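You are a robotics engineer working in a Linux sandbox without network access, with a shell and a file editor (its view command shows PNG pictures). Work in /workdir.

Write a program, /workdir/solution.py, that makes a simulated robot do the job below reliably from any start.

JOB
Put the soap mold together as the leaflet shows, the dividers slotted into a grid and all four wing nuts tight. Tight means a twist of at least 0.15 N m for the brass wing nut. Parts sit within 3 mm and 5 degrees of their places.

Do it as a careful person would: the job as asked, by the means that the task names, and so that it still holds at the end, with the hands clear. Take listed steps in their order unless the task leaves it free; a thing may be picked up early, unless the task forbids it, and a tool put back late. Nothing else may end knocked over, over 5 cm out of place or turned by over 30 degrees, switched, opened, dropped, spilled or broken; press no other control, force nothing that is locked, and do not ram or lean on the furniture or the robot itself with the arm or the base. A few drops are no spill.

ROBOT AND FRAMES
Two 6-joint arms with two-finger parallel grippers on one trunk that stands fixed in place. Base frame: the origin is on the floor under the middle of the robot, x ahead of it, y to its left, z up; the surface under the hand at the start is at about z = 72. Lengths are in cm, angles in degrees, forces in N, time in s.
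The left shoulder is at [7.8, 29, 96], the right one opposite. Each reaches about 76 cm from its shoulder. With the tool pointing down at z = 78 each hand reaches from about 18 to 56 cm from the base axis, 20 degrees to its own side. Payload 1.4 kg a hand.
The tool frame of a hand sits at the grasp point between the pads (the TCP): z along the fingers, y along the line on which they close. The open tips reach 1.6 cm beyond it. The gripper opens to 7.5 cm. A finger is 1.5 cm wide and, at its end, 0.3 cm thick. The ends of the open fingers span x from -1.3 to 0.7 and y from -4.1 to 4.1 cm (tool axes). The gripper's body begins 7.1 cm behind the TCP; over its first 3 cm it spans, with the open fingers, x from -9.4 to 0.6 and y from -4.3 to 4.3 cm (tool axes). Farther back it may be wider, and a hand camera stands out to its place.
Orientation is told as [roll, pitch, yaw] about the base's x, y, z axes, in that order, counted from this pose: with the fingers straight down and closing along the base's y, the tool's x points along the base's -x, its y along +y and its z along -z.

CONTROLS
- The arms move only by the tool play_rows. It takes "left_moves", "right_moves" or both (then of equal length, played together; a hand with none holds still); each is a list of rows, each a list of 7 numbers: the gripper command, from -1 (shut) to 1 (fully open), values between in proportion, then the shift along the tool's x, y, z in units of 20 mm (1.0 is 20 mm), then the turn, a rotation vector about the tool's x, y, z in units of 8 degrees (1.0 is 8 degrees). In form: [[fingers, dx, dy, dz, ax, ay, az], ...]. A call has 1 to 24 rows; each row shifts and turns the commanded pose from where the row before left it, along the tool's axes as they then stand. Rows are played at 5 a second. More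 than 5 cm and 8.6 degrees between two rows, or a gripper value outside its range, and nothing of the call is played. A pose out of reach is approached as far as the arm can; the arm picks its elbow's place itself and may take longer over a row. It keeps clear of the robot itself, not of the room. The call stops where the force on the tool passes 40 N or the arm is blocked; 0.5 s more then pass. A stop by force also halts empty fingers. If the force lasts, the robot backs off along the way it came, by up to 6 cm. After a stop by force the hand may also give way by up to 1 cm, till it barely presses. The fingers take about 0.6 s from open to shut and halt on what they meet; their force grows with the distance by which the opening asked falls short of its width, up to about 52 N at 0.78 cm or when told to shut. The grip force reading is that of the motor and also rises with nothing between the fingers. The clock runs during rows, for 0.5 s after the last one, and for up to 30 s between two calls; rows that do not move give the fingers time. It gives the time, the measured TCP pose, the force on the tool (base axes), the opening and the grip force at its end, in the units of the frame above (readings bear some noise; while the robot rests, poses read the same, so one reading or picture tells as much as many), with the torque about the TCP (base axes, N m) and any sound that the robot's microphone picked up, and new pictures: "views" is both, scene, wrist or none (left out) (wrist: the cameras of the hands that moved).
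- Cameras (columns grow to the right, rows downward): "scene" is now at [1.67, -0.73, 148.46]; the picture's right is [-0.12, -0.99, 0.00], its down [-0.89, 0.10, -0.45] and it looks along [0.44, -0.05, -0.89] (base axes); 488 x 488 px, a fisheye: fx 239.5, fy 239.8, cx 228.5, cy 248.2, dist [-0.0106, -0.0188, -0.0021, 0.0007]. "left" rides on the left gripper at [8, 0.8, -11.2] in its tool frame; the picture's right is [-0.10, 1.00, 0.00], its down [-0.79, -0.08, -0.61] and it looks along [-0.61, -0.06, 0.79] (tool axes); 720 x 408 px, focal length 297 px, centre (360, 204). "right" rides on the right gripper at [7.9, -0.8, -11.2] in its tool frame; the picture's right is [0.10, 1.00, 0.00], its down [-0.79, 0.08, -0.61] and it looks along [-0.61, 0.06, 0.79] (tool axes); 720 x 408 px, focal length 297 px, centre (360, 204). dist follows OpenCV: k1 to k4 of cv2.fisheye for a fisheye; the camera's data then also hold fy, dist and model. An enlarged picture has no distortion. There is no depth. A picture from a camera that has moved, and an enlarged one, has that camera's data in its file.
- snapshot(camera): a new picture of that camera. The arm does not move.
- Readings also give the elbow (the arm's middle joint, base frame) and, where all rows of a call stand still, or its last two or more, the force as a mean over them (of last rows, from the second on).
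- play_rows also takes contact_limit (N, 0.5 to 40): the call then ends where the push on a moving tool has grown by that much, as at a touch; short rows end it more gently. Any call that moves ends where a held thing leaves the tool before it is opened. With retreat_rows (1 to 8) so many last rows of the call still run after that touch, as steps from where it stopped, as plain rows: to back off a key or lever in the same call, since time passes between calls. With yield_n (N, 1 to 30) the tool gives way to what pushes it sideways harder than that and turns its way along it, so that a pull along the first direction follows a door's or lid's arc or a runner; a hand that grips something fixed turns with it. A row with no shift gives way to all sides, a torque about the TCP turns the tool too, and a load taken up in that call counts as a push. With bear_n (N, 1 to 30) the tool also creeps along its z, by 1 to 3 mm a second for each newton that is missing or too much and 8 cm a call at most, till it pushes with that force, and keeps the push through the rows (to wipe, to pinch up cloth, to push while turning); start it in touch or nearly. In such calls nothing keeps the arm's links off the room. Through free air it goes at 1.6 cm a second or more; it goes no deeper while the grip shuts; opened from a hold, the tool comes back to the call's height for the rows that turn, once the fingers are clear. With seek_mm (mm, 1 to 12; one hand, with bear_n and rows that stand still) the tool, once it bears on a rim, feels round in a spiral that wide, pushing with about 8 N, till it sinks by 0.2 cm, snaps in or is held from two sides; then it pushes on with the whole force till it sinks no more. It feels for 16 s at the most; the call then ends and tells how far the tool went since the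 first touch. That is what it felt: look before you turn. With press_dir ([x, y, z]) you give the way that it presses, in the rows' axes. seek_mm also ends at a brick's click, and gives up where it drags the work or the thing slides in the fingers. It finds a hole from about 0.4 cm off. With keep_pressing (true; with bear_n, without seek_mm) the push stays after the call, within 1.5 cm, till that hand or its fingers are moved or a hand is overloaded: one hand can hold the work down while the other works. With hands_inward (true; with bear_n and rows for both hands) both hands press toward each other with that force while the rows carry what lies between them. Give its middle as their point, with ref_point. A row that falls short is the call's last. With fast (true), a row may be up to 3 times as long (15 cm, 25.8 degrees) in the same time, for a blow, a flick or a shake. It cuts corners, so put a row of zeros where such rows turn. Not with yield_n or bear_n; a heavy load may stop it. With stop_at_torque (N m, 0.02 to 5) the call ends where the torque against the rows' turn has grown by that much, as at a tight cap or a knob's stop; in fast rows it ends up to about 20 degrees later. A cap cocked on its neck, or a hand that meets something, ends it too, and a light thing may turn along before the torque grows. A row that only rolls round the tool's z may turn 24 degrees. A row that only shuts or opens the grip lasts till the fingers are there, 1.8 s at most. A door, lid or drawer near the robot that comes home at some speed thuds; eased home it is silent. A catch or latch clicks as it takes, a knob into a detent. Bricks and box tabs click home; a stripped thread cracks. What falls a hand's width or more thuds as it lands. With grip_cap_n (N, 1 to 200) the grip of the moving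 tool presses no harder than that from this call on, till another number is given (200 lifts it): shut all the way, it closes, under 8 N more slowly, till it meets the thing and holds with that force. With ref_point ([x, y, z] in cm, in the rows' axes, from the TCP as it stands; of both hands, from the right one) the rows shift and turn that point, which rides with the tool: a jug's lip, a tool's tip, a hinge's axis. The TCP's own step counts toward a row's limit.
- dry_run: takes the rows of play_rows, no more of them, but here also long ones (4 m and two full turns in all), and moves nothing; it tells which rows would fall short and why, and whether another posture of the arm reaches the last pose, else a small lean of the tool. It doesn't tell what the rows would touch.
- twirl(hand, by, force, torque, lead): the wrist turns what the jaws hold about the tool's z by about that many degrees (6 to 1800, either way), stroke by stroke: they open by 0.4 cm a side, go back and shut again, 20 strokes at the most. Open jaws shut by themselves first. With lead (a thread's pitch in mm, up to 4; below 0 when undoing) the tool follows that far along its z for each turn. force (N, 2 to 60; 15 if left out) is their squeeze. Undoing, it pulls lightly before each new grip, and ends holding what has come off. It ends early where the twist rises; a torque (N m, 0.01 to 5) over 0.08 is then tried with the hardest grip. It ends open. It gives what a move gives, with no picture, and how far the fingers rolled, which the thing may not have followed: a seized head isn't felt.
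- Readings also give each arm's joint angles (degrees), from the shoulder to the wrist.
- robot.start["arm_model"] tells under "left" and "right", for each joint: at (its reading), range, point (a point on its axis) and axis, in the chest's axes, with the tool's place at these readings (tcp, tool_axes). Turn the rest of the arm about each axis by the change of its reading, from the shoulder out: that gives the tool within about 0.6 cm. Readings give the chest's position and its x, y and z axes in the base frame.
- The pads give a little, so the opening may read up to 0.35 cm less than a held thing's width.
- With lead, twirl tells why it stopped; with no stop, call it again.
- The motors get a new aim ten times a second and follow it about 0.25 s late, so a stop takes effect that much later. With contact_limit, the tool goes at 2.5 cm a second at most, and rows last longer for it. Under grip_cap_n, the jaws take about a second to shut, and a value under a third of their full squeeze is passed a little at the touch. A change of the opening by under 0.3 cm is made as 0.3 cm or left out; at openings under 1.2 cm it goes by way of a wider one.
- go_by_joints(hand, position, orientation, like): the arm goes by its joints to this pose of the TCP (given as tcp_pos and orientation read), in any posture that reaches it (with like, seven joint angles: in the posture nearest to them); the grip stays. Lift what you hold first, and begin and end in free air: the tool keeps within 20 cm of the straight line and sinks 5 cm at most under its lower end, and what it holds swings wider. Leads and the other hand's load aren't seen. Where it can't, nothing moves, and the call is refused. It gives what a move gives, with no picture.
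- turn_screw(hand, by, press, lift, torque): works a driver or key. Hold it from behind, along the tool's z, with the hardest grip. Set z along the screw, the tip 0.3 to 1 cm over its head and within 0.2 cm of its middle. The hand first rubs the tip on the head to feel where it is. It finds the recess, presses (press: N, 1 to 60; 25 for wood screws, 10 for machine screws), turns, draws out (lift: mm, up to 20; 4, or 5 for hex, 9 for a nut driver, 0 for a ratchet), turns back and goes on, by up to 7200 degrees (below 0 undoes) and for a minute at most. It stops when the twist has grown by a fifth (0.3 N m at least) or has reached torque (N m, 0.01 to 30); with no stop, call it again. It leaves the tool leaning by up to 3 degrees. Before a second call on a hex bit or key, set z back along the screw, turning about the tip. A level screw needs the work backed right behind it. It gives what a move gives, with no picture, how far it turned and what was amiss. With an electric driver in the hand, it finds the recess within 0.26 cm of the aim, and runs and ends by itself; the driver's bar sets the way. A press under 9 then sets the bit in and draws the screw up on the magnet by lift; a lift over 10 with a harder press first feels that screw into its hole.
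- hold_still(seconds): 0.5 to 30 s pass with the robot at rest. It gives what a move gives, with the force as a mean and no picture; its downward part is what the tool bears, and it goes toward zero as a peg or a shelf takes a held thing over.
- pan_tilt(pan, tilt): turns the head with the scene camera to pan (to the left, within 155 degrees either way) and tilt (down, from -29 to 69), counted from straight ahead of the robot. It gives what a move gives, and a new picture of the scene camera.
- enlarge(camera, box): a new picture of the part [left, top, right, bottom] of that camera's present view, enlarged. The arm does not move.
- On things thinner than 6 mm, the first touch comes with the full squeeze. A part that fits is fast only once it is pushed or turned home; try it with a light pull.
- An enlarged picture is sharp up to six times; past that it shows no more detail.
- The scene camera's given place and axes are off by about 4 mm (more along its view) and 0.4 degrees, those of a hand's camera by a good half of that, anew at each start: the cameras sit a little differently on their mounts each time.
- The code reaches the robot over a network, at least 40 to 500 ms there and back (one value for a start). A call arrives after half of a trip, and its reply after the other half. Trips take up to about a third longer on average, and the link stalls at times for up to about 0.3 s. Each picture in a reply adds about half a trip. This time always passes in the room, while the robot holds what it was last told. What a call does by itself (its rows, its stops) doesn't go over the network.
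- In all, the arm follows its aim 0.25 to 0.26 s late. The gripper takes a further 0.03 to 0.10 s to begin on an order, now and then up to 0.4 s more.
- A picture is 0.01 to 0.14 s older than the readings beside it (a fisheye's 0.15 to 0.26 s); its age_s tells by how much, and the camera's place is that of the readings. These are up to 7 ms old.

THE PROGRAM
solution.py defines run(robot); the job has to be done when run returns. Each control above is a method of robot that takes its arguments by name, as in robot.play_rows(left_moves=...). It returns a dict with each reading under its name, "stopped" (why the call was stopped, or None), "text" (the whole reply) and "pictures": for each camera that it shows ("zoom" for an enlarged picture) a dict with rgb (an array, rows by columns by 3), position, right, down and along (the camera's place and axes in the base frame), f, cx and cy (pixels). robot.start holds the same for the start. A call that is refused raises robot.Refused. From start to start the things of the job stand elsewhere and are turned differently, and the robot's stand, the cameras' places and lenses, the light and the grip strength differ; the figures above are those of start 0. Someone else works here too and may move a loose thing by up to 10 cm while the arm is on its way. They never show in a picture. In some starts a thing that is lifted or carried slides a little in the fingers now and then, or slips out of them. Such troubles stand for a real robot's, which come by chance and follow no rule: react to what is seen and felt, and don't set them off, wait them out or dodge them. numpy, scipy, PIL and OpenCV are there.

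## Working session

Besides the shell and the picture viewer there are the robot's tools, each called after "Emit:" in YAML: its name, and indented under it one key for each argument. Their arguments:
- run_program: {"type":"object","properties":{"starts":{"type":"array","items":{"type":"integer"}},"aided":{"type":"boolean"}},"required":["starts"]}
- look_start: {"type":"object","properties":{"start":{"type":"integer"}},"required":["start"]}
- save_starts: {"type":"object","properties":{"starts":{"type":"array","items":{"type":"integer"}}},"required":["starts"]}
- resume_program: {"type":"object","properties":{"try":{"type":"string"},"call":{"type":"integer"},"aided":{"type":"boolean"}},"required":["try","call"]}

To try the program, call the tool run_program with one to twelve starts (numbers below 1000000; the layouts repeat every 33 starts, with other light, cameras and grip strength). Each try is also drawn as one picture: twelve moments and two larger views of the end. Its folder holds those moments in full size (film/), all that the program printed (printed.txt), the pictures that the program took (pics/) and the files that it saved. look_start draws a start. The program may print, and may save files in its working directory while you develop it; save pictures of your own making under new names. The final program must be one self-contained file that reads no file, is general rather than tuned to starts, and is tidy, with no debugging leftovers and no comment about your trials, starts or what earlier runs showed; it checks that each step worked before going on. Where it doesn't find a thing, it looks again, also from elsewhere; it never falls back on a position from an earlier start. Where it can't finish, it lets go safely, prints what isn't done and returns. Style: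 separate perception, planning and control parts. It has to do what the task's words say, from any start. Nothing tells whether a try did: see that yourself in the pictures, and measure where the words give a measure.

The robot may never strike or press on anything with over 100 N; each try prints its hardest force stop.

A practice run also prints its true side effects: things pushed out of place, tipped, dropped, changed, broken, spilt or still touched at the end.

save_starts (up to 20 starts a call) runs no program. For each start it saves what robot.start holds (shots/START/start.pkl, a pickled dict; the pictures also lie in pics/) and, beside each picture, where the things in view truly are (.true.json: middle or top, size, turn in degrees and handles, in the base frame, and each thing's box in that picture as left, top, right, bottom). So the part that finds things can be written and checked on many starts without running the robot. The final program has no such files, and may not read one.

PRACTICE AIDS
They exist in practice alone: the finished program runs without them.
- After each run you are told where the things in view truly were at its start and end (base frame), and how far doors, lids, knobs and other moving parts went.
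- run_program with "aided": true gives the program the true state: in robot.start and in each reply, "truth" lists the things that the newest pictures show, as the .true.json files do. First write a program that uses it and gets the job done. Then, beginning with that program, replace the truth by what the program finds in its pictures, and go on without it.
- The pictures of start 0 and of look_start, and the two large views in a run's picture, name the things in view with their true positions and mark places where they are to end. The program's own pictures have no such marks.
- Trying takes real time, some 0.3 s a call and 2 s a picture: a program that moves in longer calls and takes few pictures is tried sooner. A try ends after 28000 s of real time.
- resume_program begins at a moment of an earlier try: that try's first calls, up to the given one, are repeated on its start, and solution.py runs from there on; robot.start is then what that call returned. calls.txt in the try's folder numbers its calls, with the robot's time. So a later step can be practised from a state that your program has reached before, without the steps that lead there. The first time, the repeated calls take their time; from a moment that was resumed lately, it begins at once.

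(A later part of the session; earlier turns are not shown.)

```bash
cd /workdir; cat dev/src/e_plan.py
```

```text
# ======================================================================================
# Planning: room for the gripper, grasps, ways through the air and the order of moves
# ======================================================================================

FULL_OPENING = 7.5
GRIP_POINT = np.array([-0.25, 0.0, 0.6])                    # the middle of a pad, in tool axes
PAD = np.array([(0.7, 0, 1.55), (-0.52, 0, 1.55), (-2.52, 0, -1.14), (0.7, 0, -1.14)])

Handling = collections.namedtuple("Handling", "thickness depth places lever levels")

# How each part is held: its thickness, how deep the fingertips go, the places along it, the distance from its
# middle up to which it is steady enough to be fitted, and the heights over its seat at which it meets the mold.
HANDLING = {
    "long wall": Handling(2.2, 2.6, (0, 2, 4, 6.5, 9), 4.5, (7.7,)),
    "short wall": Handling(1.4, 2.6, (0, 1.5, 3, 4.5, 6.2), 3.5, (5.0,)),
    "white divider": Handling(0.4, 2.0, (0, 4.2, 8.5), 5.0, (5.0,)),
    "green divider": Handling(0.4, 2.0, (0, 0.5, 4.7), 5.5, (4.9, 2.2)),
    "bar": Handling(2.0, 0.92, (0, 2, 4, 6.5, 8.5), 4.5, (2.7,)),
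    "nut": Handling(WING_SPAN, 0.0, (0,), 1.0, (1.5,)),
}
NUT_TOPPLE = 16 * DEG          # a nut that is set down leaning this much falls onto its foot


def seats_of(kind):
    """For each seat of a kind of part, the poses in the base's axes that fill it."""
    floor = PLATE[2]
    either = lambda x, y, z, yaw: [flat(x, y, z, yaw), flat(x, y, z, yaw + np.pi)]
    if kind == "long wall":
        return [[flat(s * (STUD_X - HOLE_SIDE), 0, floor + WALL_HEIGHT / 2, -s * np.pi / 2)] for s in both(1)]
    if kind == "short wall":
        return [[flat(0, s * STUD_Y, floor + WALL_HEIGHT / 2, (1 - s) * np.pi / 2)] for s in both(1)]
    if kind == "white divider":
        return [either(x, 0, floor + DIVIDER_HEIGHT / 2, np.pi / 2) for x in WHITE_PLACES]
    if kind == "green divider":
        return [either(0, y, floor + DIVIDER_HEIGHT / 2, 0) for y in GREEN_PLACES]
    if kind == "bar":
        return [either(0, y, floor + WALL_HEIGHT + BAR_HEIGHT / 2, 0) for y in both(STUD_Y)]
    return [[flat(x, y, floor + WALL_HEIGHT + BAR_HEIGHT, yaw * DEG) for yaw in range(0, 360, 10)]
            for x, y in itertools.product(both(STUD_X), both(STUD_Y))]


# ---- room ----

def hand_points():
    """Points on gripper, camera and wrist: place, side of the finger, room wanted from things and from the table."""
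    rows = []
    heights, backs, thicks = np.array(FINGER_SECTIONS)[::-1].T
    for z, side in itertools.product(np.linspace(1.55, -6.3, 10), both(1)):
        back, thick, up = np.interp(z, heights, backs), np.interp(z, heights, thicks), 1.55 - z
        rows += [(x, side * y, z, side, 0.15 + 0.06 * up, 0.07 * up - 0.1)
                 for x in np.linspace(back, 0.7, int((0.7 - back) / 1.2) + 2) for y in (0, thick)]
    rows += [(x, y, -7.1, 0, 0.7, 0.6) for x in np.linspace(-9.4, 0.7, 8) for y in np.linspace(-4.3, 4.3, 6)]
    rows += [(x, y, -10.1, 0, 0.9, 0.6) for x in np.linspace(-9.4, 0.7, 5) for y in both(4.3)]
    rows += [(x, y, z, 0, 0.7, 0.5) for x in (6.3, 8, 9.6) for y in (-2.2, 0, 2.2) for z in (-13.5, -11.7, -9.9)]
    rows += [(x, 0, -11.5, 0, 1.5, 0.6) for x in (2, 4)]
    rows += [(-4.4 + 3.3 * np.cos(a), 3.3 * np.sin(a), z, 0, 1.7, 0.6)
             for a in np.arange(6) * np.pi / 3 for z in (-13, -17, -21, -25)]
    rows = np.array(rows)
    return rows[:, :3], rows[:, 3], rows[:, 4], rows[:, 5]


def box_points(shape, spacing):
    """Points spread over the faces of a shape's bounds."""
    ticks = [np.linspace(a, b, int((b - a) / spacing) + 2) for a, b in zip(shape.low, shape.high)]
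    points = np.array(list(itertools.product(*ticks)))
    return points[(np.isclose(points, shape.low) | np.isclose(points, shape.high)).any(1)]


def carried(poses, points):
    """Points in the axes of many poses."""
    return points @ np.swapaxes(poses[..., :3, :3], -1, -2) + poses[..., None, :3, 3]


def moved(poses, shift):
    poses = np.array(poses, float)
    poses[..., :3, 3] += shift
    return poses


class Terrain:
    """The heights of the things on the table, grown sideways by several margins."""

    CELL = 0.25
    ORIGIN, SIZE = np.array([5.0, -80.0]), np.array([400, 640])
    MARGINS = np.array([0.0, 0.25, 0.5, 1.0, 1.75, 3.0], np.float32)
    HAND, SIDES, WANTED, OVER_TABLE = hand_points()

    def __init__(self, bodies):
        heights = np.zeros(self.SIZE, np.float32)
        for body in bodies:
            for solid in body.shape.solids:
                self._raise(heights, body.pose, solid)
        disks = [cv2.getStructuringElement(cv2.MORPH_ELLIPSE, (2 * int(m / self.CELL) + 1,) * 2)
                 for m in self.MARGINS]
        self.grown = np.stack([cv2.dilate(heights, disk) for disk in disks], -1).reshape(-1, len(disks))

    def _raise(self, heights, pose, solid):
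        corners = apply(pose, solid.corners)
        mask = np.zeros(self.SIZE, np.uint8)
        outline = np.rint((corners[:, :2] - self.ORIGIN) / self.CELL).astype(np.int32)
        cv2.fillConvexPoly(mask, cv2.convexHull(outline[:, ::-1].copy()), 1)
        low = outline.min(0).clip(0)
        cells = np.argwhere(mask[low[0]:outline[:, 0].max() + 1, low[1]:outline[:, 1].max() + 1]) + low
        planes = solid.planes @ inverse(pose)
        planes = planes[planes[:, 2] > 0.2]
        tops = -((self.ORIGIN + self.CELL * cells) @ planes[:, :2].T + planes[:, 3]) / planes[:, 2]
        tops = np.minimum(tops.min(1), corners[:, 2].max())
        heights[tuple(cells.T)] = np.maximum(heights[tuple(cells.T)], tops)

    def clearance(self, points):
        """About how far points are from the nearest thing, up to the widest margin."""
        cells = np.clip(((points[..., :2] - self.ORIGIN) / self.CELL + 0.5).astype(np.intp), 0, self.SIZE - 1)
        above = points[..., 2:].astype(np.float32) - self.grown[cells[..., 0] * self.SIZE[1] + cells[..., 1]]
        return np.minimum(above, self.MARGINS).max(-1)

    def room(self, tools, opening):
        """The room to spare round the hand at many tool poses; negative where it would hit something."""
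        local = self.HAND + np.outer(self.SIDES * opening / 2, Y)
        rooms = []
        for first in range(0, len(tools), 500):
            points = carried(tools[first:first + 500], local)
            free = points[..., 2] > TABLE_Z + self.OVER_TABLE
            rooms.append(np.where(free, self.clearance(points) - self.WANTED, -1.0).min(1))
        return np.concatenate(rooms) if rooms else np.zeros(0)


def shortage(have, plenty):
    """A cost that is nil where there is plenty, one where there is just enough and infinite below that."""
    return np.where(have >= 0, np.clip(1 - have / plenty, 0, 1) ** 2, np.inf)


def reach_cost(arm, tools, rises=(0,)):
    """How awkward it is for an arm to hold tool poses and to go straight up from them."""
    joints = np.array([arm.model.joints_for(moved(tools, Z * rise)) for rise in rises])
    cost = shortage(joint_margin(joints).min(0) - 2 * DEG, 14 * DEG)
    near = np.isfinite(cost) & (tools[..., 0, 3] < 38)
    if near.any():
        cost[near] += shortage(np.min([body_margin(level[near], arm.side) for level in joints], 0) - 0.5, 2.0)
    return cost


def pose_cost(arm, terrain, tools, opening, rises):
    """The reach's cost together with that of too little room."""
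    cost = reach_cost(arm, tools, rises)
    possible = np.isfinite(cost)
    cost[possible] += shortage(terrain.room(tools[possible], opening), 1.0)
    return cost


# ---- grasps: tool poses in a part's axes ----

def panel_grasps(kind):
    """Grasps on the faces of a part that stands on edge."""
    handling, grasps = HANDLING[kind], []
    places = sorted({side * place for place in handling.places for side in both(1)})
    tilts = sorted({side * tilt for tilt in (0, 10, 20, 30, 38, 45, 52) for side in both(1)})
    for place, tilt, flip in itertools.product(places, np.array(tilts) * DEG, both(1)):
        axes = tool_axes((np.sin(tilt), 0, -np.cos(tilt)), flip * Y)
        height = SHAPES[kind].high[2] - handling.depth - (PAD @ axes.T)[:, 2].min()
        grasps.append(frame((place - (axes @ GRIP_POINT)[0], 0, height), axes))
    return np.array(grasps)


def pad_point(axes, up, rise):
    """The middle of a pad at some rise over its lowest corner, from the TCP, for tool axes and an up direction."""
    pad = PAD @ axes.T
    over = pad @ up - (pad @ up).min() - rise
    return np.mean([a + (b - a) * u / (u - v) for a, b, u, v in zip(pad, np.roll(pad, 1, 0), over, np.roll(over, 1))
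                    if u * v < 0], 0)


def nut_grasps():
    """Grasps on the hub of a nut that stands, and on the wing tips of one that lies with its y axis up."""
    grasps = []
    for tilt, flip in itertools.product(np.array([0, 15, -15, 30, -30]) * DEG, both(1)):
        axes = tool_axes((np.sin(tilt), 0, -np.cos(tilt)), flip * Y)
        grasps.append(frame(Z * 0.6 - pad_point(axes, Z, 0.3), axes))
    for tilt, flip in itertools.product(np.array([0, 15, 28, 35, 42, 47, -15, -30, -40, -47]) * DEG, both(1)):
        axes = tool_axes((0, -np.cos(tilt), -np.sin(tilt)), flip * X)
        grasps.append(frame(Z * (WING_TIP - 0.05) - pad_point(axes, Y, 0.52), axes))
    return np.array(grasps)


def by_hub(kind, grasp):
    return kind == "nut" and abs(grasp[1, 1]) > 0.7


def grip_width(kind, grasp):
    return HUB if by_hub(kind, grasp) else HANDLING[kind].thickness


GRASPS = {kind: nut_grasps() if kind == "nut" else panel_grasps(kind) for kind in HANDLING}


def grasp_cost(kind, grasps, fitting):
    """How unsteady grasps are, for carrying a part or for fitting it."""
    tilt = np.arccos(np.clip(-grasps[..., 2, 2], -1, 1))
    if kind == "nut":
        return np.where((tilt < 9 * DEG) | (not fitting), 0.0, np.inf)
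    lever = np.abs(carried(grasps, GRIP_POINT[None])[..., 0, 0]) / HANDLING[kind].lever
    if fitting:
        return np.where((lever < 1.1) & (tilt < 40 * DEG), 0.6 * lever ** 2 + 0.6 * (tilt / (35 * DEG)) ** 2, np.inf)
    return 0.15 * lever ** 2 + 0.3 * (tilt / (45 * DEG)) ** 2


def resting_tools(kind, rests, grasps):
    """The tool poses for setting a part down at each rest with each grasp."""
    tools = rests[:, None] @ grasps
    if kind == "nut":
        lean = grasps[:, 1, 2]
        topple = np.array([frame(Z * HUB / 2 * np.sin(abs(a)), turn(X * a))
                           for a in -np.sign(lean) * NUT_TOPPLE * (np.abs(lean) > 0.5)])
        standing = rests[:, 2, 2] > 0.9
        tools[standing] = rests[standing, None] @ topple @ grasps
    return tools


def jaws_round(body, tool):
    """Where a body reaches from and to across the jaws, within what the fingers sweep on their way in."""
    if body.kind == "nut":
        points = np.vstack([solid.corners for solid in body.shape.solids])
    else:
        points = box_points(body.shape, 0.35)
    x, y, z = apply(inverse(tool) @ body.pose, points).T
    swept = (z < 1.9) & (x < 1.1) & (x > np.interp(z, *np.array(FINGER_SECTIONS)[::-1].T[:2]) - 0.4)
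    if body.kind == "nut":
        swept[:] = True
    if not swept.any() or z[swept].min() < -5.5:
        return -np.inf, np.inf
    return y[swept].min(), y[swept].max()


class Pick:
    """One way to take a body. A skewed pick comes in askew, so that the jaws turn the body as they shut."""

    BACK = 3.5

    def __init__(self, arm, body, grasp, skew):
        self.arm, self.body, self.grasp, self.skew, self.opening = arm, body, grasp, skew, None

    @property
    def skewed(self):
        return length(self.skew) > 12 * DEG

    @property
    def tool(self):
        tool = level_pose(self.body) @ self.grasp
        tool = twisted(tool, np.r_[0, 0, 0, self.skew], apply(tool, GRIP_POINT))
        if self.skew.any():
            span = np.clip(jaws_round(self.body, tool), -9, 9)
            tool = tool @ frame(Y * span.mean())
        return tool

    def before(self, tool):
        """The pose from which the hand comes in."""
        return shifted(tool, self.BACK * unit(Z * 0.5 - tool[:3, 2]))

    def cost(self, terrain):
        """The cost of too little room, with the opening that keeps it lowest."""
        tool = self.tool
        width = np.ptp(jaws_round(self.body, tool)) if self.skew.any() else grip_width(self.body.kind, self.grasp)
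        way = np.array([blend(tool, self.before(tool), share) for share in (0, 0.3, 0.6, 1)])
        options = [(float(shortage(terrain.room(way, width + 2 * play).min(), 1.0)) + (1.0 - play), width + 2 * play)
                   for play in (1.0, 0.7, 0.45) if width + 2 * play <= FULL_OPENING]
        cost, self.opening = min(options, default=(np.inf, None))
        if self.skewed and np.isfinite(cost):
            turning = [twisted(self.body.pose, np.r_[0, 0, 0, self.skew * share], apply(tool, GRIP_POINT))
                       for share in (0.3, 0.6, 1)]
            swept = carried(np.array(turning), box_points(self.body.shape, 0.8))
            cost += 4 * np.clip(0.5 - terrain.clearance(swept).min(), 0, 1)
        return cost + float(reach_cost(self.arm, way).max())


def skews_for(body):
    """Turns by which a pick may be askew, with their costs."""
    yaws = (0, 15, 30, 45, 60, 75, 90) if body.kind == "nut" else (0, 10, 20, 30, 40, 48)
    rolls = {"short wall": (0, 10, 20, 30, 40, 48), "long wall": (0, 10), "bar": (0, 10)}.get(body.kind, (0,))
    if body.kind.endswith("divider"):
        yaws = (0,)
    signed = lambda values: sorted({side * value for value in values for side in both(1)})
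    pairs = [(yaw, roll) for yaw in signed(yaws) for roll in signed(rolls)
             if roll == 0 or np.hypot(yaw, roll) < 55]
    skews = np.array([turn_of(turn(Z * yaw * DEG) @ turn(body.pose[:3, 0] * roll * DEG)) for yaw, roll in pairs])
    return skews, np.array([3.0 * any(pair) + (pair[0] / 30) ** 2 + (pair[1] / 25) ** 2 for pair in pairs])


class Route:
    """The cheapest moves that bring a body to one of its goals, if need be by setting it down and taking it anew."""

    SET_DOWN = 1.5
    SPARE = 1.4          # how much wider than the part the fingers are when they let go
    AREA = ((21, 60), (-52, 46))

    def __init__(self, arms, body, goals, terrain, later=None, keep_free=()):
        """The goals are poses for each arm. If the terrain will change, later is how it will be."""
        self.arms, self.body, self.kind, self.goals = arms, body, body.kind, goals
        self.terrain, self.later, self.keep_free = terrain, later or terrain, keep_free
        self.grasps = GRASPS[self.kind]
        self.opening = HANDLING[self.kind].thickness + self.SPARE
        self.finish = np.array([self._fitting(arm, self.grasps).min(0, initial=np.inf) for arm in arms])
        self.rests = None

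    def _fitting(self, arm, grasps):
        """For each goal and grasp, the cost of fitting the part."""
        cost = np.tile(grasp_cost(self.kind, grasps, True), (len(self.goals[arm]), 1))
        steady = np.isfinite(cost)
        tools = (np.array(self.goals[arm]).reshape(-1, 1, 4, 4) @ grasps)[steady]
        cost[steady] += pose_cost(arm, self.later, tools, self.opening - 0.4, (0, HANDLING[self.kind].levels[0] + 1))
        return cost

    def _free_rests(self):
        """Poses on the table at which the body has room all round."""
        ways = [np.eye(3), NUT_LYING] if self.kind == "nut" else [np.eye(3)]
        homes = np.array([rest_pose(self.kind, turn(Z * yaw * DEG) @ way) for way in ways for yaw in range(0, 360, 20)])
        spots = np.array([(x, y, 0) for x in np.arange(*self.AREA[0], 3.0) for y in np.arange(*self.AREA[1], 3.0)])
        rests = moved(np.broadcast_to(homes, (len(spots), *homes.shape)), spots[:, None])
        points = carried(rests, box_points(self.body.shape, 3.0))
        points[..., 2] = TABLE_Z
        room = np.min([terrain.clearance(points) for terrain in (self.terrain, self.later)], 0).min(-1)
        free = (room > 1.5) & (points[..., 0].min(-1) > 18) & (np.abs(points[..., 1] + 4).max(-1) < 55)
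        for outline in self.keep_free:
            free &= ~within(outline, points).any(-1)
        usable = np.nonzero(free.any(1))[0]
        chosen, apart = [], np.full(len(usable), 8.0)
        worth = np.minimum(room[usable], 3).mean(1) / 3 * free[usable].mean(1) ** 0.3
        while len(chosen) < min(len(usable), 45):
            chosen.append(usable[np.argmax(apart * worth)])
            apart = np.minimum(apart, np.linalg.norm(spots[usable] - spots[chosen[-1]], axis=1))
        rests, room = rests[chosen][free[chosen]], room[chosen][free[chosen]]
        return rests, shortage(room - 1.5, 1.5) * 0.5 + 1.5 * (rests[:, 2, 2] < 0.5)

    def _setting_down(self, arm, grasps, terrain):
        tools = resting_tools(self.kind, self.rests, grasps)
        return pose_cost(arm, terrain, tools, self.opening, (0, 3)) + self.cramped[:, None] + self.SET_DOWN

    def _explore(self):
        """Works out what it costs to finish from each rest, and with each grasp in hand."""
        if self.rests is not None:
            return
        self.rests, self.cramped = self._free_rests()
        self.resting, self.holding = np.full(len(self.rests), np.inf), np.full_like(self.finish, np.inf)
        if self.kind.endswith("divider") or not len(self.rests):
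            self.rests, self.cramped, self.resting = self.rests[:0], self.cramped[:0], self.resting[:0]
            return
        taking = np.array([pose_cost(arm, self.later, self.rests[:, None] @ self.grasps, self.opening + 0.6, (0, 3))
                           for arm in self.arms])
        leaving = taking + self.cramped[:, None] + self.SET_DOWN
        if self.kind == "nut" or self.later is not self.terrain:
            leaving = np.array([self._setting_down(arm, self.grasps, self.terrain) for arm in self.arms])
        taking += grasp_cost(self.kind, self.grasps, False)
        for _ in range(3):
            self.resting = (taking + np.minimum(self.finish, self.holding)[:, None]).min((0, 2))
            self.holding = (leaving + self.resting[:, None]).min(1)

    def _best_pick(self, onward, skews, skew_costs):
        """The cheapest pick, given the cost of going on with each arm and grasp."""
        tools = level_pose(self.body) @ self.grasps
        pivots = carried(tools, GRIP_POINT[None])[:, 0]
        turns = Rotation.from_rotvec(skews).as_matrix()[:, None]
        askew = np.tile(tools, (len(skews), 1, 1, 1))
        askew[..., :3, :3] = turns @ tools[:, :3, :3]
        askew[..., :3, 3] = pivots + (turns @ (tools[:, :3, 3] - pivots)[..., None])[..., 0]
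        base = onward[:, None] + skew_costs[:, None] + grasp_cost(self.kind, self.grasps, False)
        guess = base + np.array([reach_cost(arm, askew, (0, 2)) for arm in self.arms])
        best, least = None, np.inf
        for index in np.argsort(guess, axis=None)[:1500]:
            a, s, g = np.unravel_index(index, guess.shape)
            if not guess[a, s, g] < least:
                break
            pick = Pick(self.arms[a], self.body, self.grasps[g], skews[s])
            cost = base[a, s, g] + pick.cost(self.terrain)
            if cost < least:
                best, least = pick, cost
        return least, best

    def pick(self, clearing=False):
        """The cost of the whole route and its first pick; clearing says that the body is only to be put aside."""
        straight = np.zeros((1, 3)), np.zeros(1)
        cost, pick = (np.inf, None) if clearing else self._best_pick(self.finish, *straight)
        if cost > self.SET_DOWN:
            self._explore()
            cost, pick = self._best_pick(self.holding if clearing else np.minimum(self.finish, self.holding), *straight)
        if cost > 3 * self.SET_DOWN + 2:
            onward = self.holding + self.SET_DOWN * (self.kind == "nut")
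            cost, pick = min((cost, pick), self._best_pick(onward, *skews_for(self.body)), key=lambda pair: pair[0])
        return cost, pick

    def place(self, arm, grasp, clearing=False, upright=None):
        """Where to take the held body: its pose there, the tool's pose, and whether that is a goal.

        With upright, the body is only set down, standing (True) or lying (False).
        """
        fitting = self._fitting(arm, grasp[None])[:, 0] + (np.inf if clearing or upright is not None else 0)
        least = fitting.min(initial=np.inf)
        if least > self.SET_DOWN:
            self._explore()
            cost = self._setting_down(arm, grasp[None], self.terrain)[:, 0] + self.resting
            if upright is not None:
                cost[(self.rests[:, 2, 2] > 0.9) != upright] = np.inf
            cost += 0.004 * np.linalg.norm(self.rests[:, :3, 3] - self.body.position, axis=1)
            if cost.min(initial=np.inf) < least:
                rest = self.rests[cost.argmin()]
                return rest, resting_tools(self.kind, rest[None], grasp[None])[0, 0], False
        if not np.isfinite(least):
            raise Trouble(f"no place to take the {self.kind} to")
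        goal = self.goals[arm][fitting.argmin()]
        return goal, goal @ grasp, True


def within(outline, points):
    """Which points lie inside a convex outline, seen from above."""
    planes = ConvexHull(outline).equations
    return (points[..., :2] @ planes[:, :2].T + planes[:, 2] < 0).all(-1)


def grown(outline, margin):
    ring = margin * np.array([(np.cos(a), np.sin(a)) for a in np.arange(8) * np.pi / 4])
    return cv2.convexHull((outline[:, None] + ring).reshape(-1, 2).astype(np.float32))[:, 0]


# ---- the screwing stroke ----

STROKE = 100 * DEG          # a stroke takes the last joint from this angle to its opposite


def upright_tool(arm, position, wrist):
    """The tool pointing straight down at a position, with the last joint at an angle."""
    tool = frame(position, TOOL_DOWN)
    for _ in range(6):
        joints = arm.model.joints_for(tool)
        if np.isnan(joints).any():
            joints = arm.model.joints_for(blend(tool, frame(SHOULDER * (1, arm.side, 1), tool[:3, :3]), 0.3))
        tool = frame(position, turn(Z * np.nan_to_num(wrap(wrist - joints[5]))) @ tool[:3, :3])
    return tool


def stroke_cost(arm, position):
    wrists = np.linspace(STROKE, -STROKE, 5)
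    return float(reach_cost(arm, np.array([upright_tool(arm, position, w) for w in wrists]), (0, 3)).max())


def goals_for(arms, kind, seats):
    """For each arm, the poses at which it may bring a part to one of some seats."""
    if kind != "nut":
        return {arm: [pose for seat in seats for pose in seat] for arm in arms}
    goals = {arm: [] for arm in arms}
    for arm, seat in itertools.product(arms, seats):
        position = seat[0][:3, 3]
        if stroke_cost(arm, position + Z * 2) < 0.5:
            yaw = yaw_of(upright_tool(arm, position + Z * 2, STROKE))
            goals[arm] += [flat(*position, yaw), flat(*position, yaw + np.pi)]
    return goals


# ---- drawing the base within reach ----

def base_place_cost(arms, pose):
    """How awkward it is to reach all seats with the base at a pose."""
    cost = sum(min(stroke_cost(arm, apply(pose, seat[0][:3, 3] + 2 * Z)) for arm in arms) for seat in seats_of("nut"))
    for kind in HANDLING.keys() - {"nut"}:
        steady = GRASPS[kind][grasp_cost(kind, GRASPS[kind], True) < 0.3]
        for seat in seats_of(kind):
            tools = (pose @ np.array(seat))[:, None] @ steady
            costs = [np.min(reach_cost(arm, tools, (0, HANDLING[kind].levels[0] + 1))
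                            + grasp_cost(kind, steady, True)) for arm in arms]
            cost += min(costs) + 0.3 * min(max(costs), 1)
    return cost


def corridor(base, goal):
    """The ground that the base sweeps on its way to a goal."""
    return cv2.convexHull(np.vstack([footprint(base), footprint(Body("base", goal))]))[:, 0]


def in_the_way(things, base, goal):
    """The things that the base would push on its way, or that would lie too near it to be taken."""
    def blocks(body):
        near = {"nut": 3.5, "bar": 2.0}.get(body.kind, 0.7)
        zones = grown(corridor(base, goal), 0.6), grown(footprint(Body("base", goal)), near)
        return any(cv2.intersectConvexConvex(zone, footprint(body))[0] > 0.05 for zone in zones)
    return [body for body in things if body is not base and blocks(body)]


def stud_grasp(arm, terrain, base, goal):
    """The cost of drawing the base to a goal by the near stud on an arm's side, and the grasp in the base's axes."""
    options = []
    for tilt, yaw in itertools.product(np.arange(0, 46, 7.5) * DEG, np.array([0, -15, 15, -30]) * DEG * arm.side):
        axes = turn(Z * yaw) @ turn(Y * -tilt) @ TOOL_DOWN
        grasp = frame(np.array([-STUD_X, arm.side * STUD_Y, STUD_TOP - 3.0]) - axes @ GRIP_POINT, axes)
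        tools = np.array([blend(base.pose, goal, share) @ grasp for share in np.linspace(0, 1, 6)])
        options.append((pose_cost(arm, terrain, tools, 2.6, (0, 3)).max() + 0.5 * (tilt + abs(yaw)), grasp))
    return min(options, key=lambda option: option[0])


def base_goal(arms, things, base):
    """Where to draw the base, so that all seats can be reached and little has to be put aside first."""
    terrain = Terrain([body for body in things if body is not base])
    options = []
    for x, y in itertools.product(np.arange(32, 43, 2.0), base.position[1] + np.arange(-9, 10, 1.5)):
        goal = flat(x, y, TABLE_Z)
        kinds = [body.kind for body in in_the_way(things, base, goal)]
        burden = sum({"nut": 0.1, "bar": 1.0, "short wall": 1.0, "long wall": 1.2}.get(kind, 20) for kind in kinds)
        options.append((burden + 0.03 * length(goal[:3, 3] - base.position), x, y))
    best, least = None, np.inf
    for burden, x, y in sorted(options):
        goal = flat(x, y, TABLE_Z)
        if burden < least:
            burden += base_place_cost(arms, goal)
        if burden < least:
            burden += 0.5 * sum(stud_grasp(arm, terrain, base, goal)[0] for arm in arms)
        if burden < least:
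            best, least = goal, burden
    if best is None:
        raise Trouble("there is no way to draw the base within reach")
    return best


# ---- ways through the air ----

def joint_line(start, end, step=2.0 * DEG):
    return np.linspace(start, end, int(np.abs(end - start).max() / step) + 2)


def way_through_air(arm, terrain, goal):
    """Legs of joint angles that lead an arm, with its load, up, across and down to other joint angles."""
    load = apply(arm.hold, box_points(arm.load.shape, 1.2)) if arm.load else np.zeros((0, 3))
    opening = max(arm.width, arm.opening)

    def room(path):
        tools = np.array([arm.model.tool(joints) for joints in path])
        points = carried(tools, load)
        under = np.minimum(terrain.clearance(points), points[..., 2] - TABLE_Z).min(1, initial=3) - 0.2
        return np.min([terrain.room(tools, opening), under, tools[:, 2, 3] - TABLE_Z - 1.6,
                       3 * body_margin(np.array(path), arm.side)], 0)

    def raised(joints, height, back):
        """The way from some joint angles up to a height, drawing in toward the shoulder as far as is needed."""
        tool = arm.model.tool(joints)
        inward = unit((SHOULDER * (1, arm.side, 1) - tool[:3, 3]) * (1, 1, 0))
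        up = max(height - tool[2, 3], 0)
        for pull in back + np.array([0, 2, 4, 7, 11]):
            path = arm.model.joints_for(np.array([shifted(tool, (Z * up + inward * pull) * share)
                                                  for share in np.linspace(0, 1, int(up + pull) + 2)]))
            if joint_margin(path).min() > min(joint_margin(joints), 2 * DEG) - 1 * DEG:
                return path
        return np.array([joints, joints])

    options = []
    for height, back in ((0, 0), (81, 0), (85, 0), (88, 0), (91, 0), (95, 0), (100, 0), (88, 6), (94, 8), (102, 10)):
        up, down = raised(arm.joints, height, back), raised(goal, height, back)[::-1]
        legs = up, joint_line(up[-1], down[0]), down
        first, across, last = (room(leg) for leg in legs)
        spare = min(first.min() - min(first[0], 0.3), last.min() - min(last[-1], 0.3), across.min() - 1.0)
        if spare > -0.15:
            return legs
        options.append((spare, legs))
    spare, legs = max(options, key=lambda option: option[0])
    if spare < -1.0:
        raise Trouble(f"the {arm.hand} arm finds no free way")
    return legs
```

```bash
cd /workdir; cat dev/src/h_skills.py; cat dev/rig.py dev/e13.py dev/mk.sh
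```

```text
# ======================================================================================
# Control: taking, setting down and fitting parts
# ======================================================================================

class Astray(Trouble):
    """A thing is not where it was believed to be."""


class Bench:
    """What is known of the things on the table."""

    def __init__(self, things):
        self.things, self.base, self.fitted = things, things[0], []

    def groups(self):
        """Bodies that move together."""
        mold = [self.base] + self.fitted
        return [mold] + rigid_groups([body for body in self.things if body not in mold])

    def loose(self, kind):
        return [body for body in self.things if body.kind == kind and body not in self.fitted]

    def free_seats(self, kind, base_pose=None):
        base_pose = self.base.pose if base_pose is None else base_pose
        taken = [apply(inverse(self.base.pose), body.position) for body in self.fitted if body.kind == kind]
        return [[base_pose @ pose for pose in seat] for seat in seats_of(kind)
                if all(length(seat[0][:2, 3] - place[:2]) > 1.5 for place in taken)]

    def terrain(self, *without):
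        return Terrain([body for body in self.things if body not in without])


def clamped(hold, kind):
    """A part's pose in the tool's axes once the jaws have centred it and turned it square to themselves."""
    normal = hold[:3, 0 if kind == "nut" and not by_hub(kind, hold) else 1]
    aim = Y * np.sign(normal[1])
    hold = twisted(hold, np.r_[0, 0, 0, unit(np.cross(normal, aim)) * angle_between(normal, aim)], GRIP_POINT)
    return shifted(hold, -Y * hold[1, 3])


def feet(body, pose=None):
    """The two ends of a part's lower edge."""
    reach = 0.0 if body.kind == "nut" else body.shape.high[0] - 1.0
    return apply(body.pose if pose is None else pose, [(x, 0, body.shape.low[2]) for x in both(reach)])


class Hands:
    """The robot's ways of handling parts, each checked by sight and by feel."""


    def __init__(self, rig, bench):
        self.rig, self.bench = rig, bench

    # ---- looking ----

    def look(self, arm, unsure=None, slack=(0.4, 3), head=False, close=None):
        """Fits the hand, its load and the things near it to new pictures.

        A body that is unsure may be off by the slack, in cm and degrees. Close is a point to enlarge.
        """
        bench, hand = self.bench, Body("robot", arm.tool, PALM)
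        views = [self.rig.hand_view(arm)] + ([self.rig.close_view(arm, close, 7)] if close is not None else [])
        load = [arm.load] if arm.load else []
        main = [Freedom(views + [hand] + load, hand.position, spread_of(0.25, 0.5))]
        if load:
            play = (3, 4, 5) if arm.load.kind == "nut" else (0.4, 3.5, 0.4)
            main.append(Freedom(load, apply(hand.pose, GRIP_POINT),
                                spread_of((0.35, 0.04, 0.35), play, hand.pose[:3, :3])))
        groups = [[body for body in group if body is not arm.load] for group in bench.groups()]
        groups = [g for g in groups if any(b.kind not in ROUGH_KINDS and length(b.position - hand.position) < 32 for b in g)]
        main += [freedom for group in groups if unsure in group for freedom in resting_freedoms(group, *slack)]
        others = [sliding(group, 0.15, 4 if group[0].kind == "nut" else 0.5) for group in groups if unsure not in group]
        if head:
            middle = (arm.load or bench.base).position
            views.append(self.rig.head_view_of(0.6 * middle + 0.4 * bench.base.position, 36))
            main.append(Freedom(views[-1:], views[-1].eye, spread_of(0.15, 0.15)))
        targets = load + [body for group in groups for body in group if body.kind not in ROUGH_KINDS]
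        fit(views, targets, main, bench.things, searches=2, gap=6.0)
        match = fit(views, targets, main + others, bench.things, searches=0, gap=5.0)
        arm.trim = hand.pose @ inverse(arm.model.tool(arm.true_joints))
        if load:
            arm.hold = inverse(hand.pose) @ arm.load.pose
        self.views = views
        return match

    # ---- moving ----

    def _check(self, arm, done):
        if arm.load and (arm.width < 0.12 or "left the tool" in (self.rig.stop or "")):
            raise Astray(f"the {arm.load.kind} has slipped out of the fingers")
        if not done:
            raise Trouble(f"the {arm.hand} arm was stopped: {self.rig.stop}")

    def line(self, arm, *goals, **options):
        self._check(arm, self.rig.line(arm, *goals, **options))

    def _fly(self, arm, joints):
        legs = way_through_air(arm, self.bench.terrain(arm.load), joints)
        path = [step for leg, pace in zip(legs, (2.0, 3.0, 2.0)) if np.abs(leg[-1] - leg[0]).max() > 0.002
                for step in spaced(arm.side, leg, pace)]
        if path:
            self._check(arm, self.rig.follow({arm: path}))

    def park(self, arm):
        parked = posture(PARKED, arm.side)
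        if np.abs(arm.joints - parked).max() > 5 * DEG:
            arm.trim = np.eye(4)
            self._fly(arm, parked)

    def travel(self, arm, tool, alone=True):
        """Takes a hand through the air to a pose, with the other arm out of the way."""
        for other in self.rig.arms:
            if other is not arm and alone:
                self.park(other)
        if length(arm.tool[:3, 3] - tool[:3, 3]) > 8:
            arm.trim = np.eye(4)
        self._fly(arm, arm.joints_for(tool))

    def back_off(self, arm, distance=3.5):
        """Draws the hand up from where it is, leaning toward its own axis as far as the reach asks."""
        tool = arm.tool
        for lean in (0.5, 1, 3):
            goal = shifted(tool, distance * unit(Z - lean * tool[:3, 2]))
            if joint_margin(arm.joints_for(goal)) > 0:
                break
        self.line(arm, goal)

    def let_go(self, arm, opening):
        arm.load = arm.hold = None
        self.rig.set_opening([arm], opening)

    # ---- taking and setting down ----

    def take(self, pick):
        """Takes a body and lifts it a little. Tells False if a look has shown that the pick must be planned anew."""
        arm, body, rig = pick.arm, pick.body, self.rig
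        arm.opening = pick.opening
        self.travel(arm, pick.before(pick.tool))
        planned, small = level_pose(body), body.kind == "nut"
        match = self.look(arm, body, (0.4, 10 if small else 2.5), close=body.position if small else None)
        report("take", arm.hand, body.kind, round(match.quality(body), 2), tw(planned, body.pose), "skew", pick.skew / DEG)
        if match.quality(body) < LEAST_QUALITY:
            body.pose = planned
            raise Astray(f"the {body.kind} is not where it was")
        if body.kind.endswith("wall"):
            face_grooves(self.views, body, self.bench.things)
        change = twist_between(planned, level_pose(body))
        if length(change[:3]) > 1.0 or length(change[3:]) > 12 * DEG:
            return False
        tool = pick.tool
        if lies(body) and abs(body.pose[2, 0]) > 0.13 and not pick.skewed:
            self.level_wings(arm, body, tool[:3, :3])
            return False
        delicate = lies(body) and not pick.skewed
        self.line(arm, pick.before(tool), shifted(tool, Z * (0.15 if small else 0)), pace=1.0)
        if small:
            rig.settle(arm, tool, apply(arm.tool, FINGER_TIP), [0.15, 0.05, 0.08] + [1.5 * DEG] * 3, 6)
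        report("  down", (inverse(tool) @ arm.tool)[:3, 3], tw(tool, arm.tool)[2:])
        rig.set_opening([arm], 0, grip_cap_n=7 if delicate else 200)
        report("  shut", arm.width, (inverse(tool) @ arm.tool)[:3, 3])
        surplus = 0 if pick.skewed else arm.width - grip_width(body.kind, pick.grasp)
        if arm.width < 0.12 or not (-0.13 if delicate else -0.4) < surplus < 0.4:
            self.let_go(arm, pick.opening)
            self.back_off(arm)
            raise Astray(f"the fingers did not close well on the {body.kind}")
        turned = twisted(body.pose, np.r_[0, 0, 0, pick.skew], apply(tool, GRIP_POINT))
        arm.load, arm.hold = body, clamped(inverse(arm.tool) @ turned, body.kind)
        self.line(arm, shifted(arm.tool, Z * 2.0), pace=0.8, grip_cap_n=18 if delicate else 200)
        return True

    def level_wings(self, arm, nut, axes):
        """Presses on both wings of a nut that has rolled onto one of them."""
        level = shifted(level_pose(nut), level_pose(nut)[:3, 0] * 0.4 * nut.pose[2, 0])
        tool = frame(apply(level, (0, 0.3, 0.95)) - pad_point(axes, Z, 0.15), axes)
        arm.opening = 2.2
        self.line(arm, shifted(tool, Z * 1.5), shifted(tool, Z * 0.9), pace=0.8)
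        self.rig.settle(arm, shifted(tool, Z * 0.9), arm.tool[:3, 3], [0.12, 0.12, 0.3] + [1.5 * DEG] * 3, 3)
        self.line(arm, shifted(tool, -Z * min(arm.press_depth(3), 0.4)), pace=0.2, free=False)
        self.line(arm, shifted(tool, Z * 1.2), pace=0.3, free=False)
        nut.pose = level

    def set_down(self, arm, rest, grasp):
        """Sets the load down on the table and finds out how it has come to rest."""
        body = arm.load
        tool = resting_tools(body.kind, rest[None], grasp[None])[0, 0]
        self.travel(arm, shifted(tool, Z * 2.0))
        self.line(arm, shifted(tool, Z * 0.4), pace=0.8)
        self.line(arm, shifted(tool, -Z * min(arm.press_depth(4), 0.2 if body.kind == "nut" else 0.4)), pace=0.3, free=False)
        report("  set", tw(tool, arm.tool))
        landed = body.pose
        self.let_go(arm, min(arm.width + 2.0, FULL_OPENING))
        self.back_off(arm)
        body.pose = shifted(rest, (landed[:3, 3] - rest[:3, 3]) * (1, 1, 0))
        small, planned = body.kind == "nut", body.pose
        match = self.look(arm, body, (0.4, 10 if small else 2.5), close=body.position if small else None)
        report("  lies", round(match.quality(body), 2), tw(planned, body.pose))
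        if match.quality(body) < LEAST_QUALITY:
            raise Astray(f"the {body.kind} has not stayed as it was set down")

    # ---- drawing the base ----

    def draw_base(self, goal):
        """Draws the base to a goal with both hands on its near studs."""
        rig, base = self.rig, self.bench.base
        grasps = {arm: stud_grasp(arm, self.bench.terrain(base), base, goal)[1] for arm in rig.arms}
        for arm in rig.arms:
            self.park(arm)
        for arm, grasp in grasps.items():
            arm.opening = 2.6
            self.travel(arm, shifted(base.pose @ grasp, Z * 5), alone=False)
            if self.look(arm, base, (0.3, 1)).quality(base) < LEAST_QUALITY:
                raise Astray("the base is not where it was")
        for arm, grasp in grasps.items():
            self.line(arm, shifted(base.pose @ grasp, Z * 4.5), base.pose @ grasp, pace=1.2)
        rig.set_opening(rig.arms, 0, grip_cap_n=15)
        report("studs", [arm.width for arm in rig.arms])
        if min(arm.width for arm in rig.arms) > 0.2:
            holds = {arm: inverse(base.pose) @ arm.tool for arm in rig.arms}
            count = int(length(goal[:3, 3] - base.position) / 1.0) + 2
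            poses = np.array([blend(base.pose, goal, share) for share in np.linspace(0, 1, count)[1:]])
            rig.follow({arm: list(arm.joints_for(poses @ holds[arm])) for arm in rig.arms}, free=False)
            for arm in rig.arms:
                report("drawn", tw(goal @ holds[arm], arm.tool), rig.reply[arm.hand + "_ft_force"])
            studs = [apply(arm.tool @ inverse(holds[arm]), (-STUD_X, arm.side * STUD_Y, 0)) for arm in rig.arms]
            yaw = np.arctan2(*(studs[0] - studs[1])[1::-1]) - np.pi / 2
            base.pose = flat(*np.mean(studs, 0)[:2], TABLE_Z, yaw) @ frame(X * STUD_X)
            rig.follow({arm: [arm.joints] for arm in rig.arms}, free=False)
        rig.set_opening(rig.arms, 2.6)
        for arm in rig.arms:
            self.line(arm, shifted(arm.tool, Z * 5.5))
        planned = base.pose
        match = self.look(rig.arms[0], base, (0.4, 1), head=True)
        report("base", round(match.quality(base), 2), tw(planned, base.pose), tw(goal, base.pose))

    # ---- fitting ----

    def align(self, arm, seat, height):
        """Brings the load over its seat, given in the base's axes, till the pictures agree."""
        body, base = arm.load, self.bench.base
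        small = body.kind == "nut"
        for _ in range(4):
            match = self.look(arm, base, (0.2, 0.5), head=True, close=body.position if small else None)
            goal = shifted(base.pose @ seat, Z * height)
            miss = feet(body) - feet(body, goal)
            report("  align", round(match.quality(body), 2), round(match.quality(base), 2), miss.ravel(), tw(inverse(arm.hold), self.grasp)[[0, 2, 4]], truth_miss(self, arm))
            if match.quality(body) < 0.6 * LEAST_QUALITY:
                raise Astray(f"the {body.kind} is not seen in the fingers")
            far = np.abs(miss).max() > 0.5
            if np.abs(miss[:, :2]).max() < 0.1 and not far:
                return
            tool = goal @ inverse(arm.hold)
            if far:
                self.line(arm, tool, pace=0.8)
            lever = max(length(np.diff(feet(body), axis=0)) / 2, 2.0)
            rig_tolerances = [0.05, 0.05, 0.15, 0.6 * DEG, 0.6 * DEG, 0.05 / lever]
            self.rig.settle(arm, tool, feet(body).mean(0), rig_tolerances)
            report("  settled", (feet(body) - feet(body, goal)).ravel())
            if not far:
                return

    def lower(self, arm, seat, height, wiggle=0.0):
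        """Lowers the load to a height over its seat; with a wiggle, it feels about sideways on the way."""
        body = arm.load
        goal = shifted(self.bench.base.pose @ seat, Z * height)
        poses = [goal]
        if wiggle:
            lever = max(length(np.diff(feet(body), axis=0)) / 2, 2.0)
            for angle in np.linspace(0, 4 * np.pi, 17):
                size = wiggle * np.sin(np.clip(angle / 4 + 0.3, 0, np.pi)) ** 0.5
                poses.append(goal @ flat(size * np.cos(angle), size * np.sin(angle), 0, 0.6 * size / lever * np.sin(1.5 * angle)))
            poses.append(goal)
        tools = np.array(poses) @ inverse(arm.hold)
        path = self.rig.line_path(arm, tools[:1], 0.5) + list(arm.joints_for(tools[1:]))
        self._check(arm, self.rig.follow({arm: path}, free=False))

    def height_over(self, body, seat):
        """How high the higher end of a part is over its seat."""
        return float((feet(body) - feet(body, self.bench.base.pose @ seat))[:, 2].max())

    def fit_in(self, arm, goal):
        """Lowers the load into its seat, lets go of it and checks that it sits there."""
        body, base = arm.load, self.bench.base
        seat, levels = inverse(base.pose) @ goal, HANDLING[body.kind].levels
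        self.grasp = inverse(arm.hold)
        self.travel(arm, shifted(goal @ inverse(arm.hold), Z * (levels[0] + 1.2)))
        for attempt in range(4):
            self.align(arm, seat, levels[0] + 0.45)
            if all(self._pass(arm, seat, level, 0.5) for level in levels) and self._pass(arm, seat, 0, -0.2):
                break
            self.line(arm, shifted(arm.tool, Z * (levels[0] + 1.0 - self.height_over(body, seat))), pace=0.7)
        else:
            raise Trouble(f"the {body.kind} does not go into its seat")
        self.let_go(arm, arm.width + 1.2)
        body.pose = base.pose @ seat
        self.bench.fitted.append(body)
        self.back_off(arm)

    def _pass(self, arm, seat, level, depth):
        """Lowers the load at a level till both its ends are seen to be that deep below it."""
        body, enough = arm.load, level - depth
        for wiggle in (0, 0.2, 0.35):
            aim = level - max(arm.press_depth(6), depth + 0.25)
            self.lower(arm, seat, aim, wiggle)
            felt = self.height_over(body, seat)
            match = self.look(arm, self.bench.base, (0.2, 0.5), head=True)
            miss = feet(body) - feet(body, self.bench.base.pose @ seat)
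            report("  pass", round(aim, 1), wiggle, "felt %.2f" % felt, round(match.quality(body), 2), miss.ravel(), tw(inverse(arm.hold), self.grasp)[[0, 2, 4]], self.rig.reply[arm.hand + "_ft_force"], truth_miss(self, arm))
            if self.height_over(body, seat) < enough:
                return True
        return False



# ---- experiment harness ----
import pickle, time
np.set_printoptions(precision=2,suppress=True,linewidth=200)
def tw(a,b): return twist_between(a,b)*[1,1,1,57.3,57.3,57.3]
TAP=[];MAX_CALLS=[500];MAX_WALL=[1500];T0=time.time()
class Budget(BaseException): pass
class Tap:
    def __init__(s,robot): s._r=robot; s.log=[('start',{},robot.start,None)]; s.start=robot.start; s.Refused=robot.Refused; s.truth=robot.start.get('truth',[]); s.seen={}; s.time=0; s.looks=[]
    def __getattr__(s,name):
        f=getattr(s._r,name)
        def call(**kw):
            if len(s.log)>MAX_CALLS[0] or time.time()-T0>MAX_WALL[0]: raise Budget('%d calls %.0f s wall'%(len(s.log),time.time()-T0))
            r=f(**kw); s.log.append((name,kw,{k:v for k,v in r.items() if k!='pictures'},None))
            if r.get('truth'): s.truth=r['truth']
            s.time=r.get('time',s.time)
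            return r
        return call
def report(*a): print('%d %.0fs'%(len(TAP[0].log)-1,TAP[0].time),*a,flush=True)
NAMES={'long wall':'long mold','short wall':'short mold','bar':'bar','white divider':'white','green divider':'green','nut':'nut','base':'base'}
def true_of(body):
    c=[t for t in TAP[0].truth if NAMES[body.kind] in t['name']]
    return min(c,key=lambda t:length(np.array(t['centre'])-body.position)) if c else None
def truth_miss(hands,arm):
    t,b=true_of(arm.load),true_of(hands.bench.base)
    if not t or not b: return ''
    B=flat(*b['centre'][:2],72,(b['yaw']+90)*DEG)
    mid=apply(arm.load.pose,(arm.load.shape.low+arm.load.shape.high)/2)
    return 'err %s tilt %s'%(apply(inverse(hands.bench.base.pose),mid)-apply(inverse(B),t['centre']),t['tilt'])
def say(rig,arm,tag=''):
    r=rig.reply;h=arm.hand
    report(tag,'p',arm.tool[:3,3],'o',tool_degrees(arm.tool[:3,:3]),'F',r[h+'_ft_force'],'T',r[h+'_ft_torque'],'w',arm.width,r['stopped'] or '')
def overlay(view,targets,scenery=(),gap=4.0):
    im=np.ascontiguousarray(view.rgb.astype(np.uint8)[...,::-1])
    e=Edges(view,targets,scenery,gap)
    if len(e.owner):
        for p,q in zip(e.pixels,e.scores(1).max(1)):
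            cv2.circle(im,tuple(int(v) for v in np.rint(p*16)),12,(0,int(255*min(1,q*2)),int(255*min(1,2-2*q))),-1,cv2.LINE_AA,4)
    return im
_look=Hands.look
def _logged_look(self,arm,*a,**k):
    before=dict(things=[(b.kind,b.pose) for b in self.bench.things],tool=arm.tool,load=self.bench.things.index(arm.load) if arm.load else None)
    m=_look(self,arm,*a,**k);n=len(TAP[0].log)-1
    for i,v in enumerate(self.views):
        cv2.imwrite('look_%04d_%d.jpg'%(n,i),overlay(v,m.targets,self.bench.things),[1,88])
    return m
Hands.look=_logged_look
def save_state(rig,bench,name):
    st=dict(n=len(TAP[0].log)-1,things=[(b.kind,b.pose) for b in bench.things],fitted=[bench.things.index(b) for b in bench.fitted],head=rig.head_error,fisheye=rig.fisheye,
      arms=[dict({k:v for k,v in a.__dict__.items() if k not in('model','load')},m=a.model.__dict__,load=bench.things.index(a.load) if a.load else None) for a in rig.arms])
    for a in st['arms']: a['picture']=dict(a['picture'],rgb=a['picture']['rgb'].shape)
    st['fisheye']=dict(st['fisheye'],rgb=st['fisheye']['rgb'].shape)
    pickle.dump(st,open('state_%04d_%s.pkl'%(st['n'],name),'wb'))
def load_state(robot,st):
    bench=Bench([Body(k,p) for k,p in st['things']]);bench.fitted=[bench.things[i] for i in st['fitted']]
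    rig=Rig.__new__(Rig);rig.robot,rig.reply,rig.head_error=robot,robot.start,st['head'];rig.arms=[];rig.stop=None
    rig.fisheye=dict(st['fisheye'],rgb=np.zeros(st['fisheye']['rgb'],np.uint8))
    for d in st['arms']:
        a=Arm.__new__(Arm);d=dict(d);a.model=ArmModel(d['side']);a.model.__dict__.update(d.pop('m'));a.__dict__.update(d)
        a.picture=dict(a.picture,rgb=np.zeros(a.picture['rgb'],np.uint8))
        a.load=None if d['load'] is None else bench.things[d['load']];rig.arms.append(a)
    return rig,bench
def run(robot):
    t=Tap(robot);TAP.append(t)
    try: go(t)
    except Budget as e: print('BUDGET',e)
    except Exception as e:
        import traceback
        print('EXC',repr(e),[(f.name,f.lineno) for f in traceback.extract_tb(e.__traceback__)][-6:])
    finally: print('wall %.0f s, cpu %.0f s, %d calls'%(time.time()-T0,time.process_time(),len(t.log))); pickle.dump(t.log,open('log.pkl','wb'))
def resurvey(hands,sus):
    rig,bench=hands.rig,hands.bench
    for a in rig.arms:
        if a.load: hands.let_go(a,4)
        hands.park(a)
    V=rig.overview();T=[b for b in bench.things if b.kind not in ROUGH_KINDS]
    m=fit(V,T,[sliding(g,.15,.5) for g in bench.groups()],bench.things,searches=0,gap=3)
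    lost=[b for b in T if (b is sus or m.quality(b)<.2 and len(m._of([b]))>15) and b not in bench.fitted];report('lost',[(b.kind,round(m.quality(b),2)) for b in lost])
    known=[b for b in bench.things if b not in lost];table=TableMap(V)
    for b in lost:
        f=find_nuts(table,known,1) if b.kind=='nut' else find_standing(table,b.kind,DARK if b.kind=='bar' else PINE,known,1)
        if f: b.pose=f[0].pose;known.append(b);report('found',b.kind,b.position)
def bring(hands,body,route,clearing=False):
    for n in range(7):
        try:
            r=route();cost,p=r.pick(clearing)
            if p is None: raise Trouble('no pick')
            if not hands.take(p): continue
            a=p.arm
            if not(p.skewed and body.kind=='nut'):
                m=hands.look(a,close=body.position if body.kind=='nut' else None);report('  held',round(m.quality(body),2),a.width,tw(p.grasp,inverse(a.hold)),short(true_of(body)))
            pose,tool,fin=r.place(a,inverse(a.hold),clearing)
            if fin: return a,pose
            hands.set_down(a,pose,inverse(a.hold));report('  true',short(true_of(body)))
            if clearing: return
        except Astray as e:
            report('ASTRAY',e);resurvey(hands,body)
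    raise Trouble('bring')
def short(t): return t and (t['centre'],t['yaw'],t.get('tilt'),t.get('foot_top_z'))
def prep(robot):
    rig=Rig(robot)
    rig.follow({a:spaced(a.side,[a.joints,posture(PARKED,a.side)],3.5) for a in rig.arms})
    rig.aim_head();V=rig.overview();things=survey(V)
    calibrate(rig,things,V)
    bench=Bench(things);hands=Hands(rig,bench);base=bench.base;arms=rig.arms
    save_state(rig,bench,'calibrated')
    goal=base_goal(arms,things,base);future=Body('base',goal)
    for _ in range(7):
        block=in_the_way(things,base,goal)
        if not block: break
        b=block[0]
        bring(hands,b,lambda:Route(arms,b,goals_for(arms,b.kind,bench.free_seats(b.kind,goal)),bench.terrain(b),Terrain([future]+[t for t in things[1:] if t not in block]),[grown(corridor(base,goal),2),grown(footprint(future),4.5)]),True)
    save_state(rig,bench,'cleared')
    hands.draw_base(goal)
    save_state(rig,bench,'drawn')
    return hands
def go(robot):
    MAX_CALLS[0]=220;MAX_WALL[0]=600
    prep(robot)
#!/bin/sh
# usage: mk.sh eN [state.pkl]
cd /workdir; cat dev/src/*.py dev/rig.py > solution.py
if [ -n "$2" ]; then python3 -c "
import base64,sys
print('import base64\nSTATE=pickle.loads(base64.b64decode(%r))'%base64.b64encode(open('$2','rb').read()))" >> solution.py; else echo "STATE=None" >> solution.py; fi
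cat dev/$1.py >> solution.py; python3 -m py_compile solution.py
```

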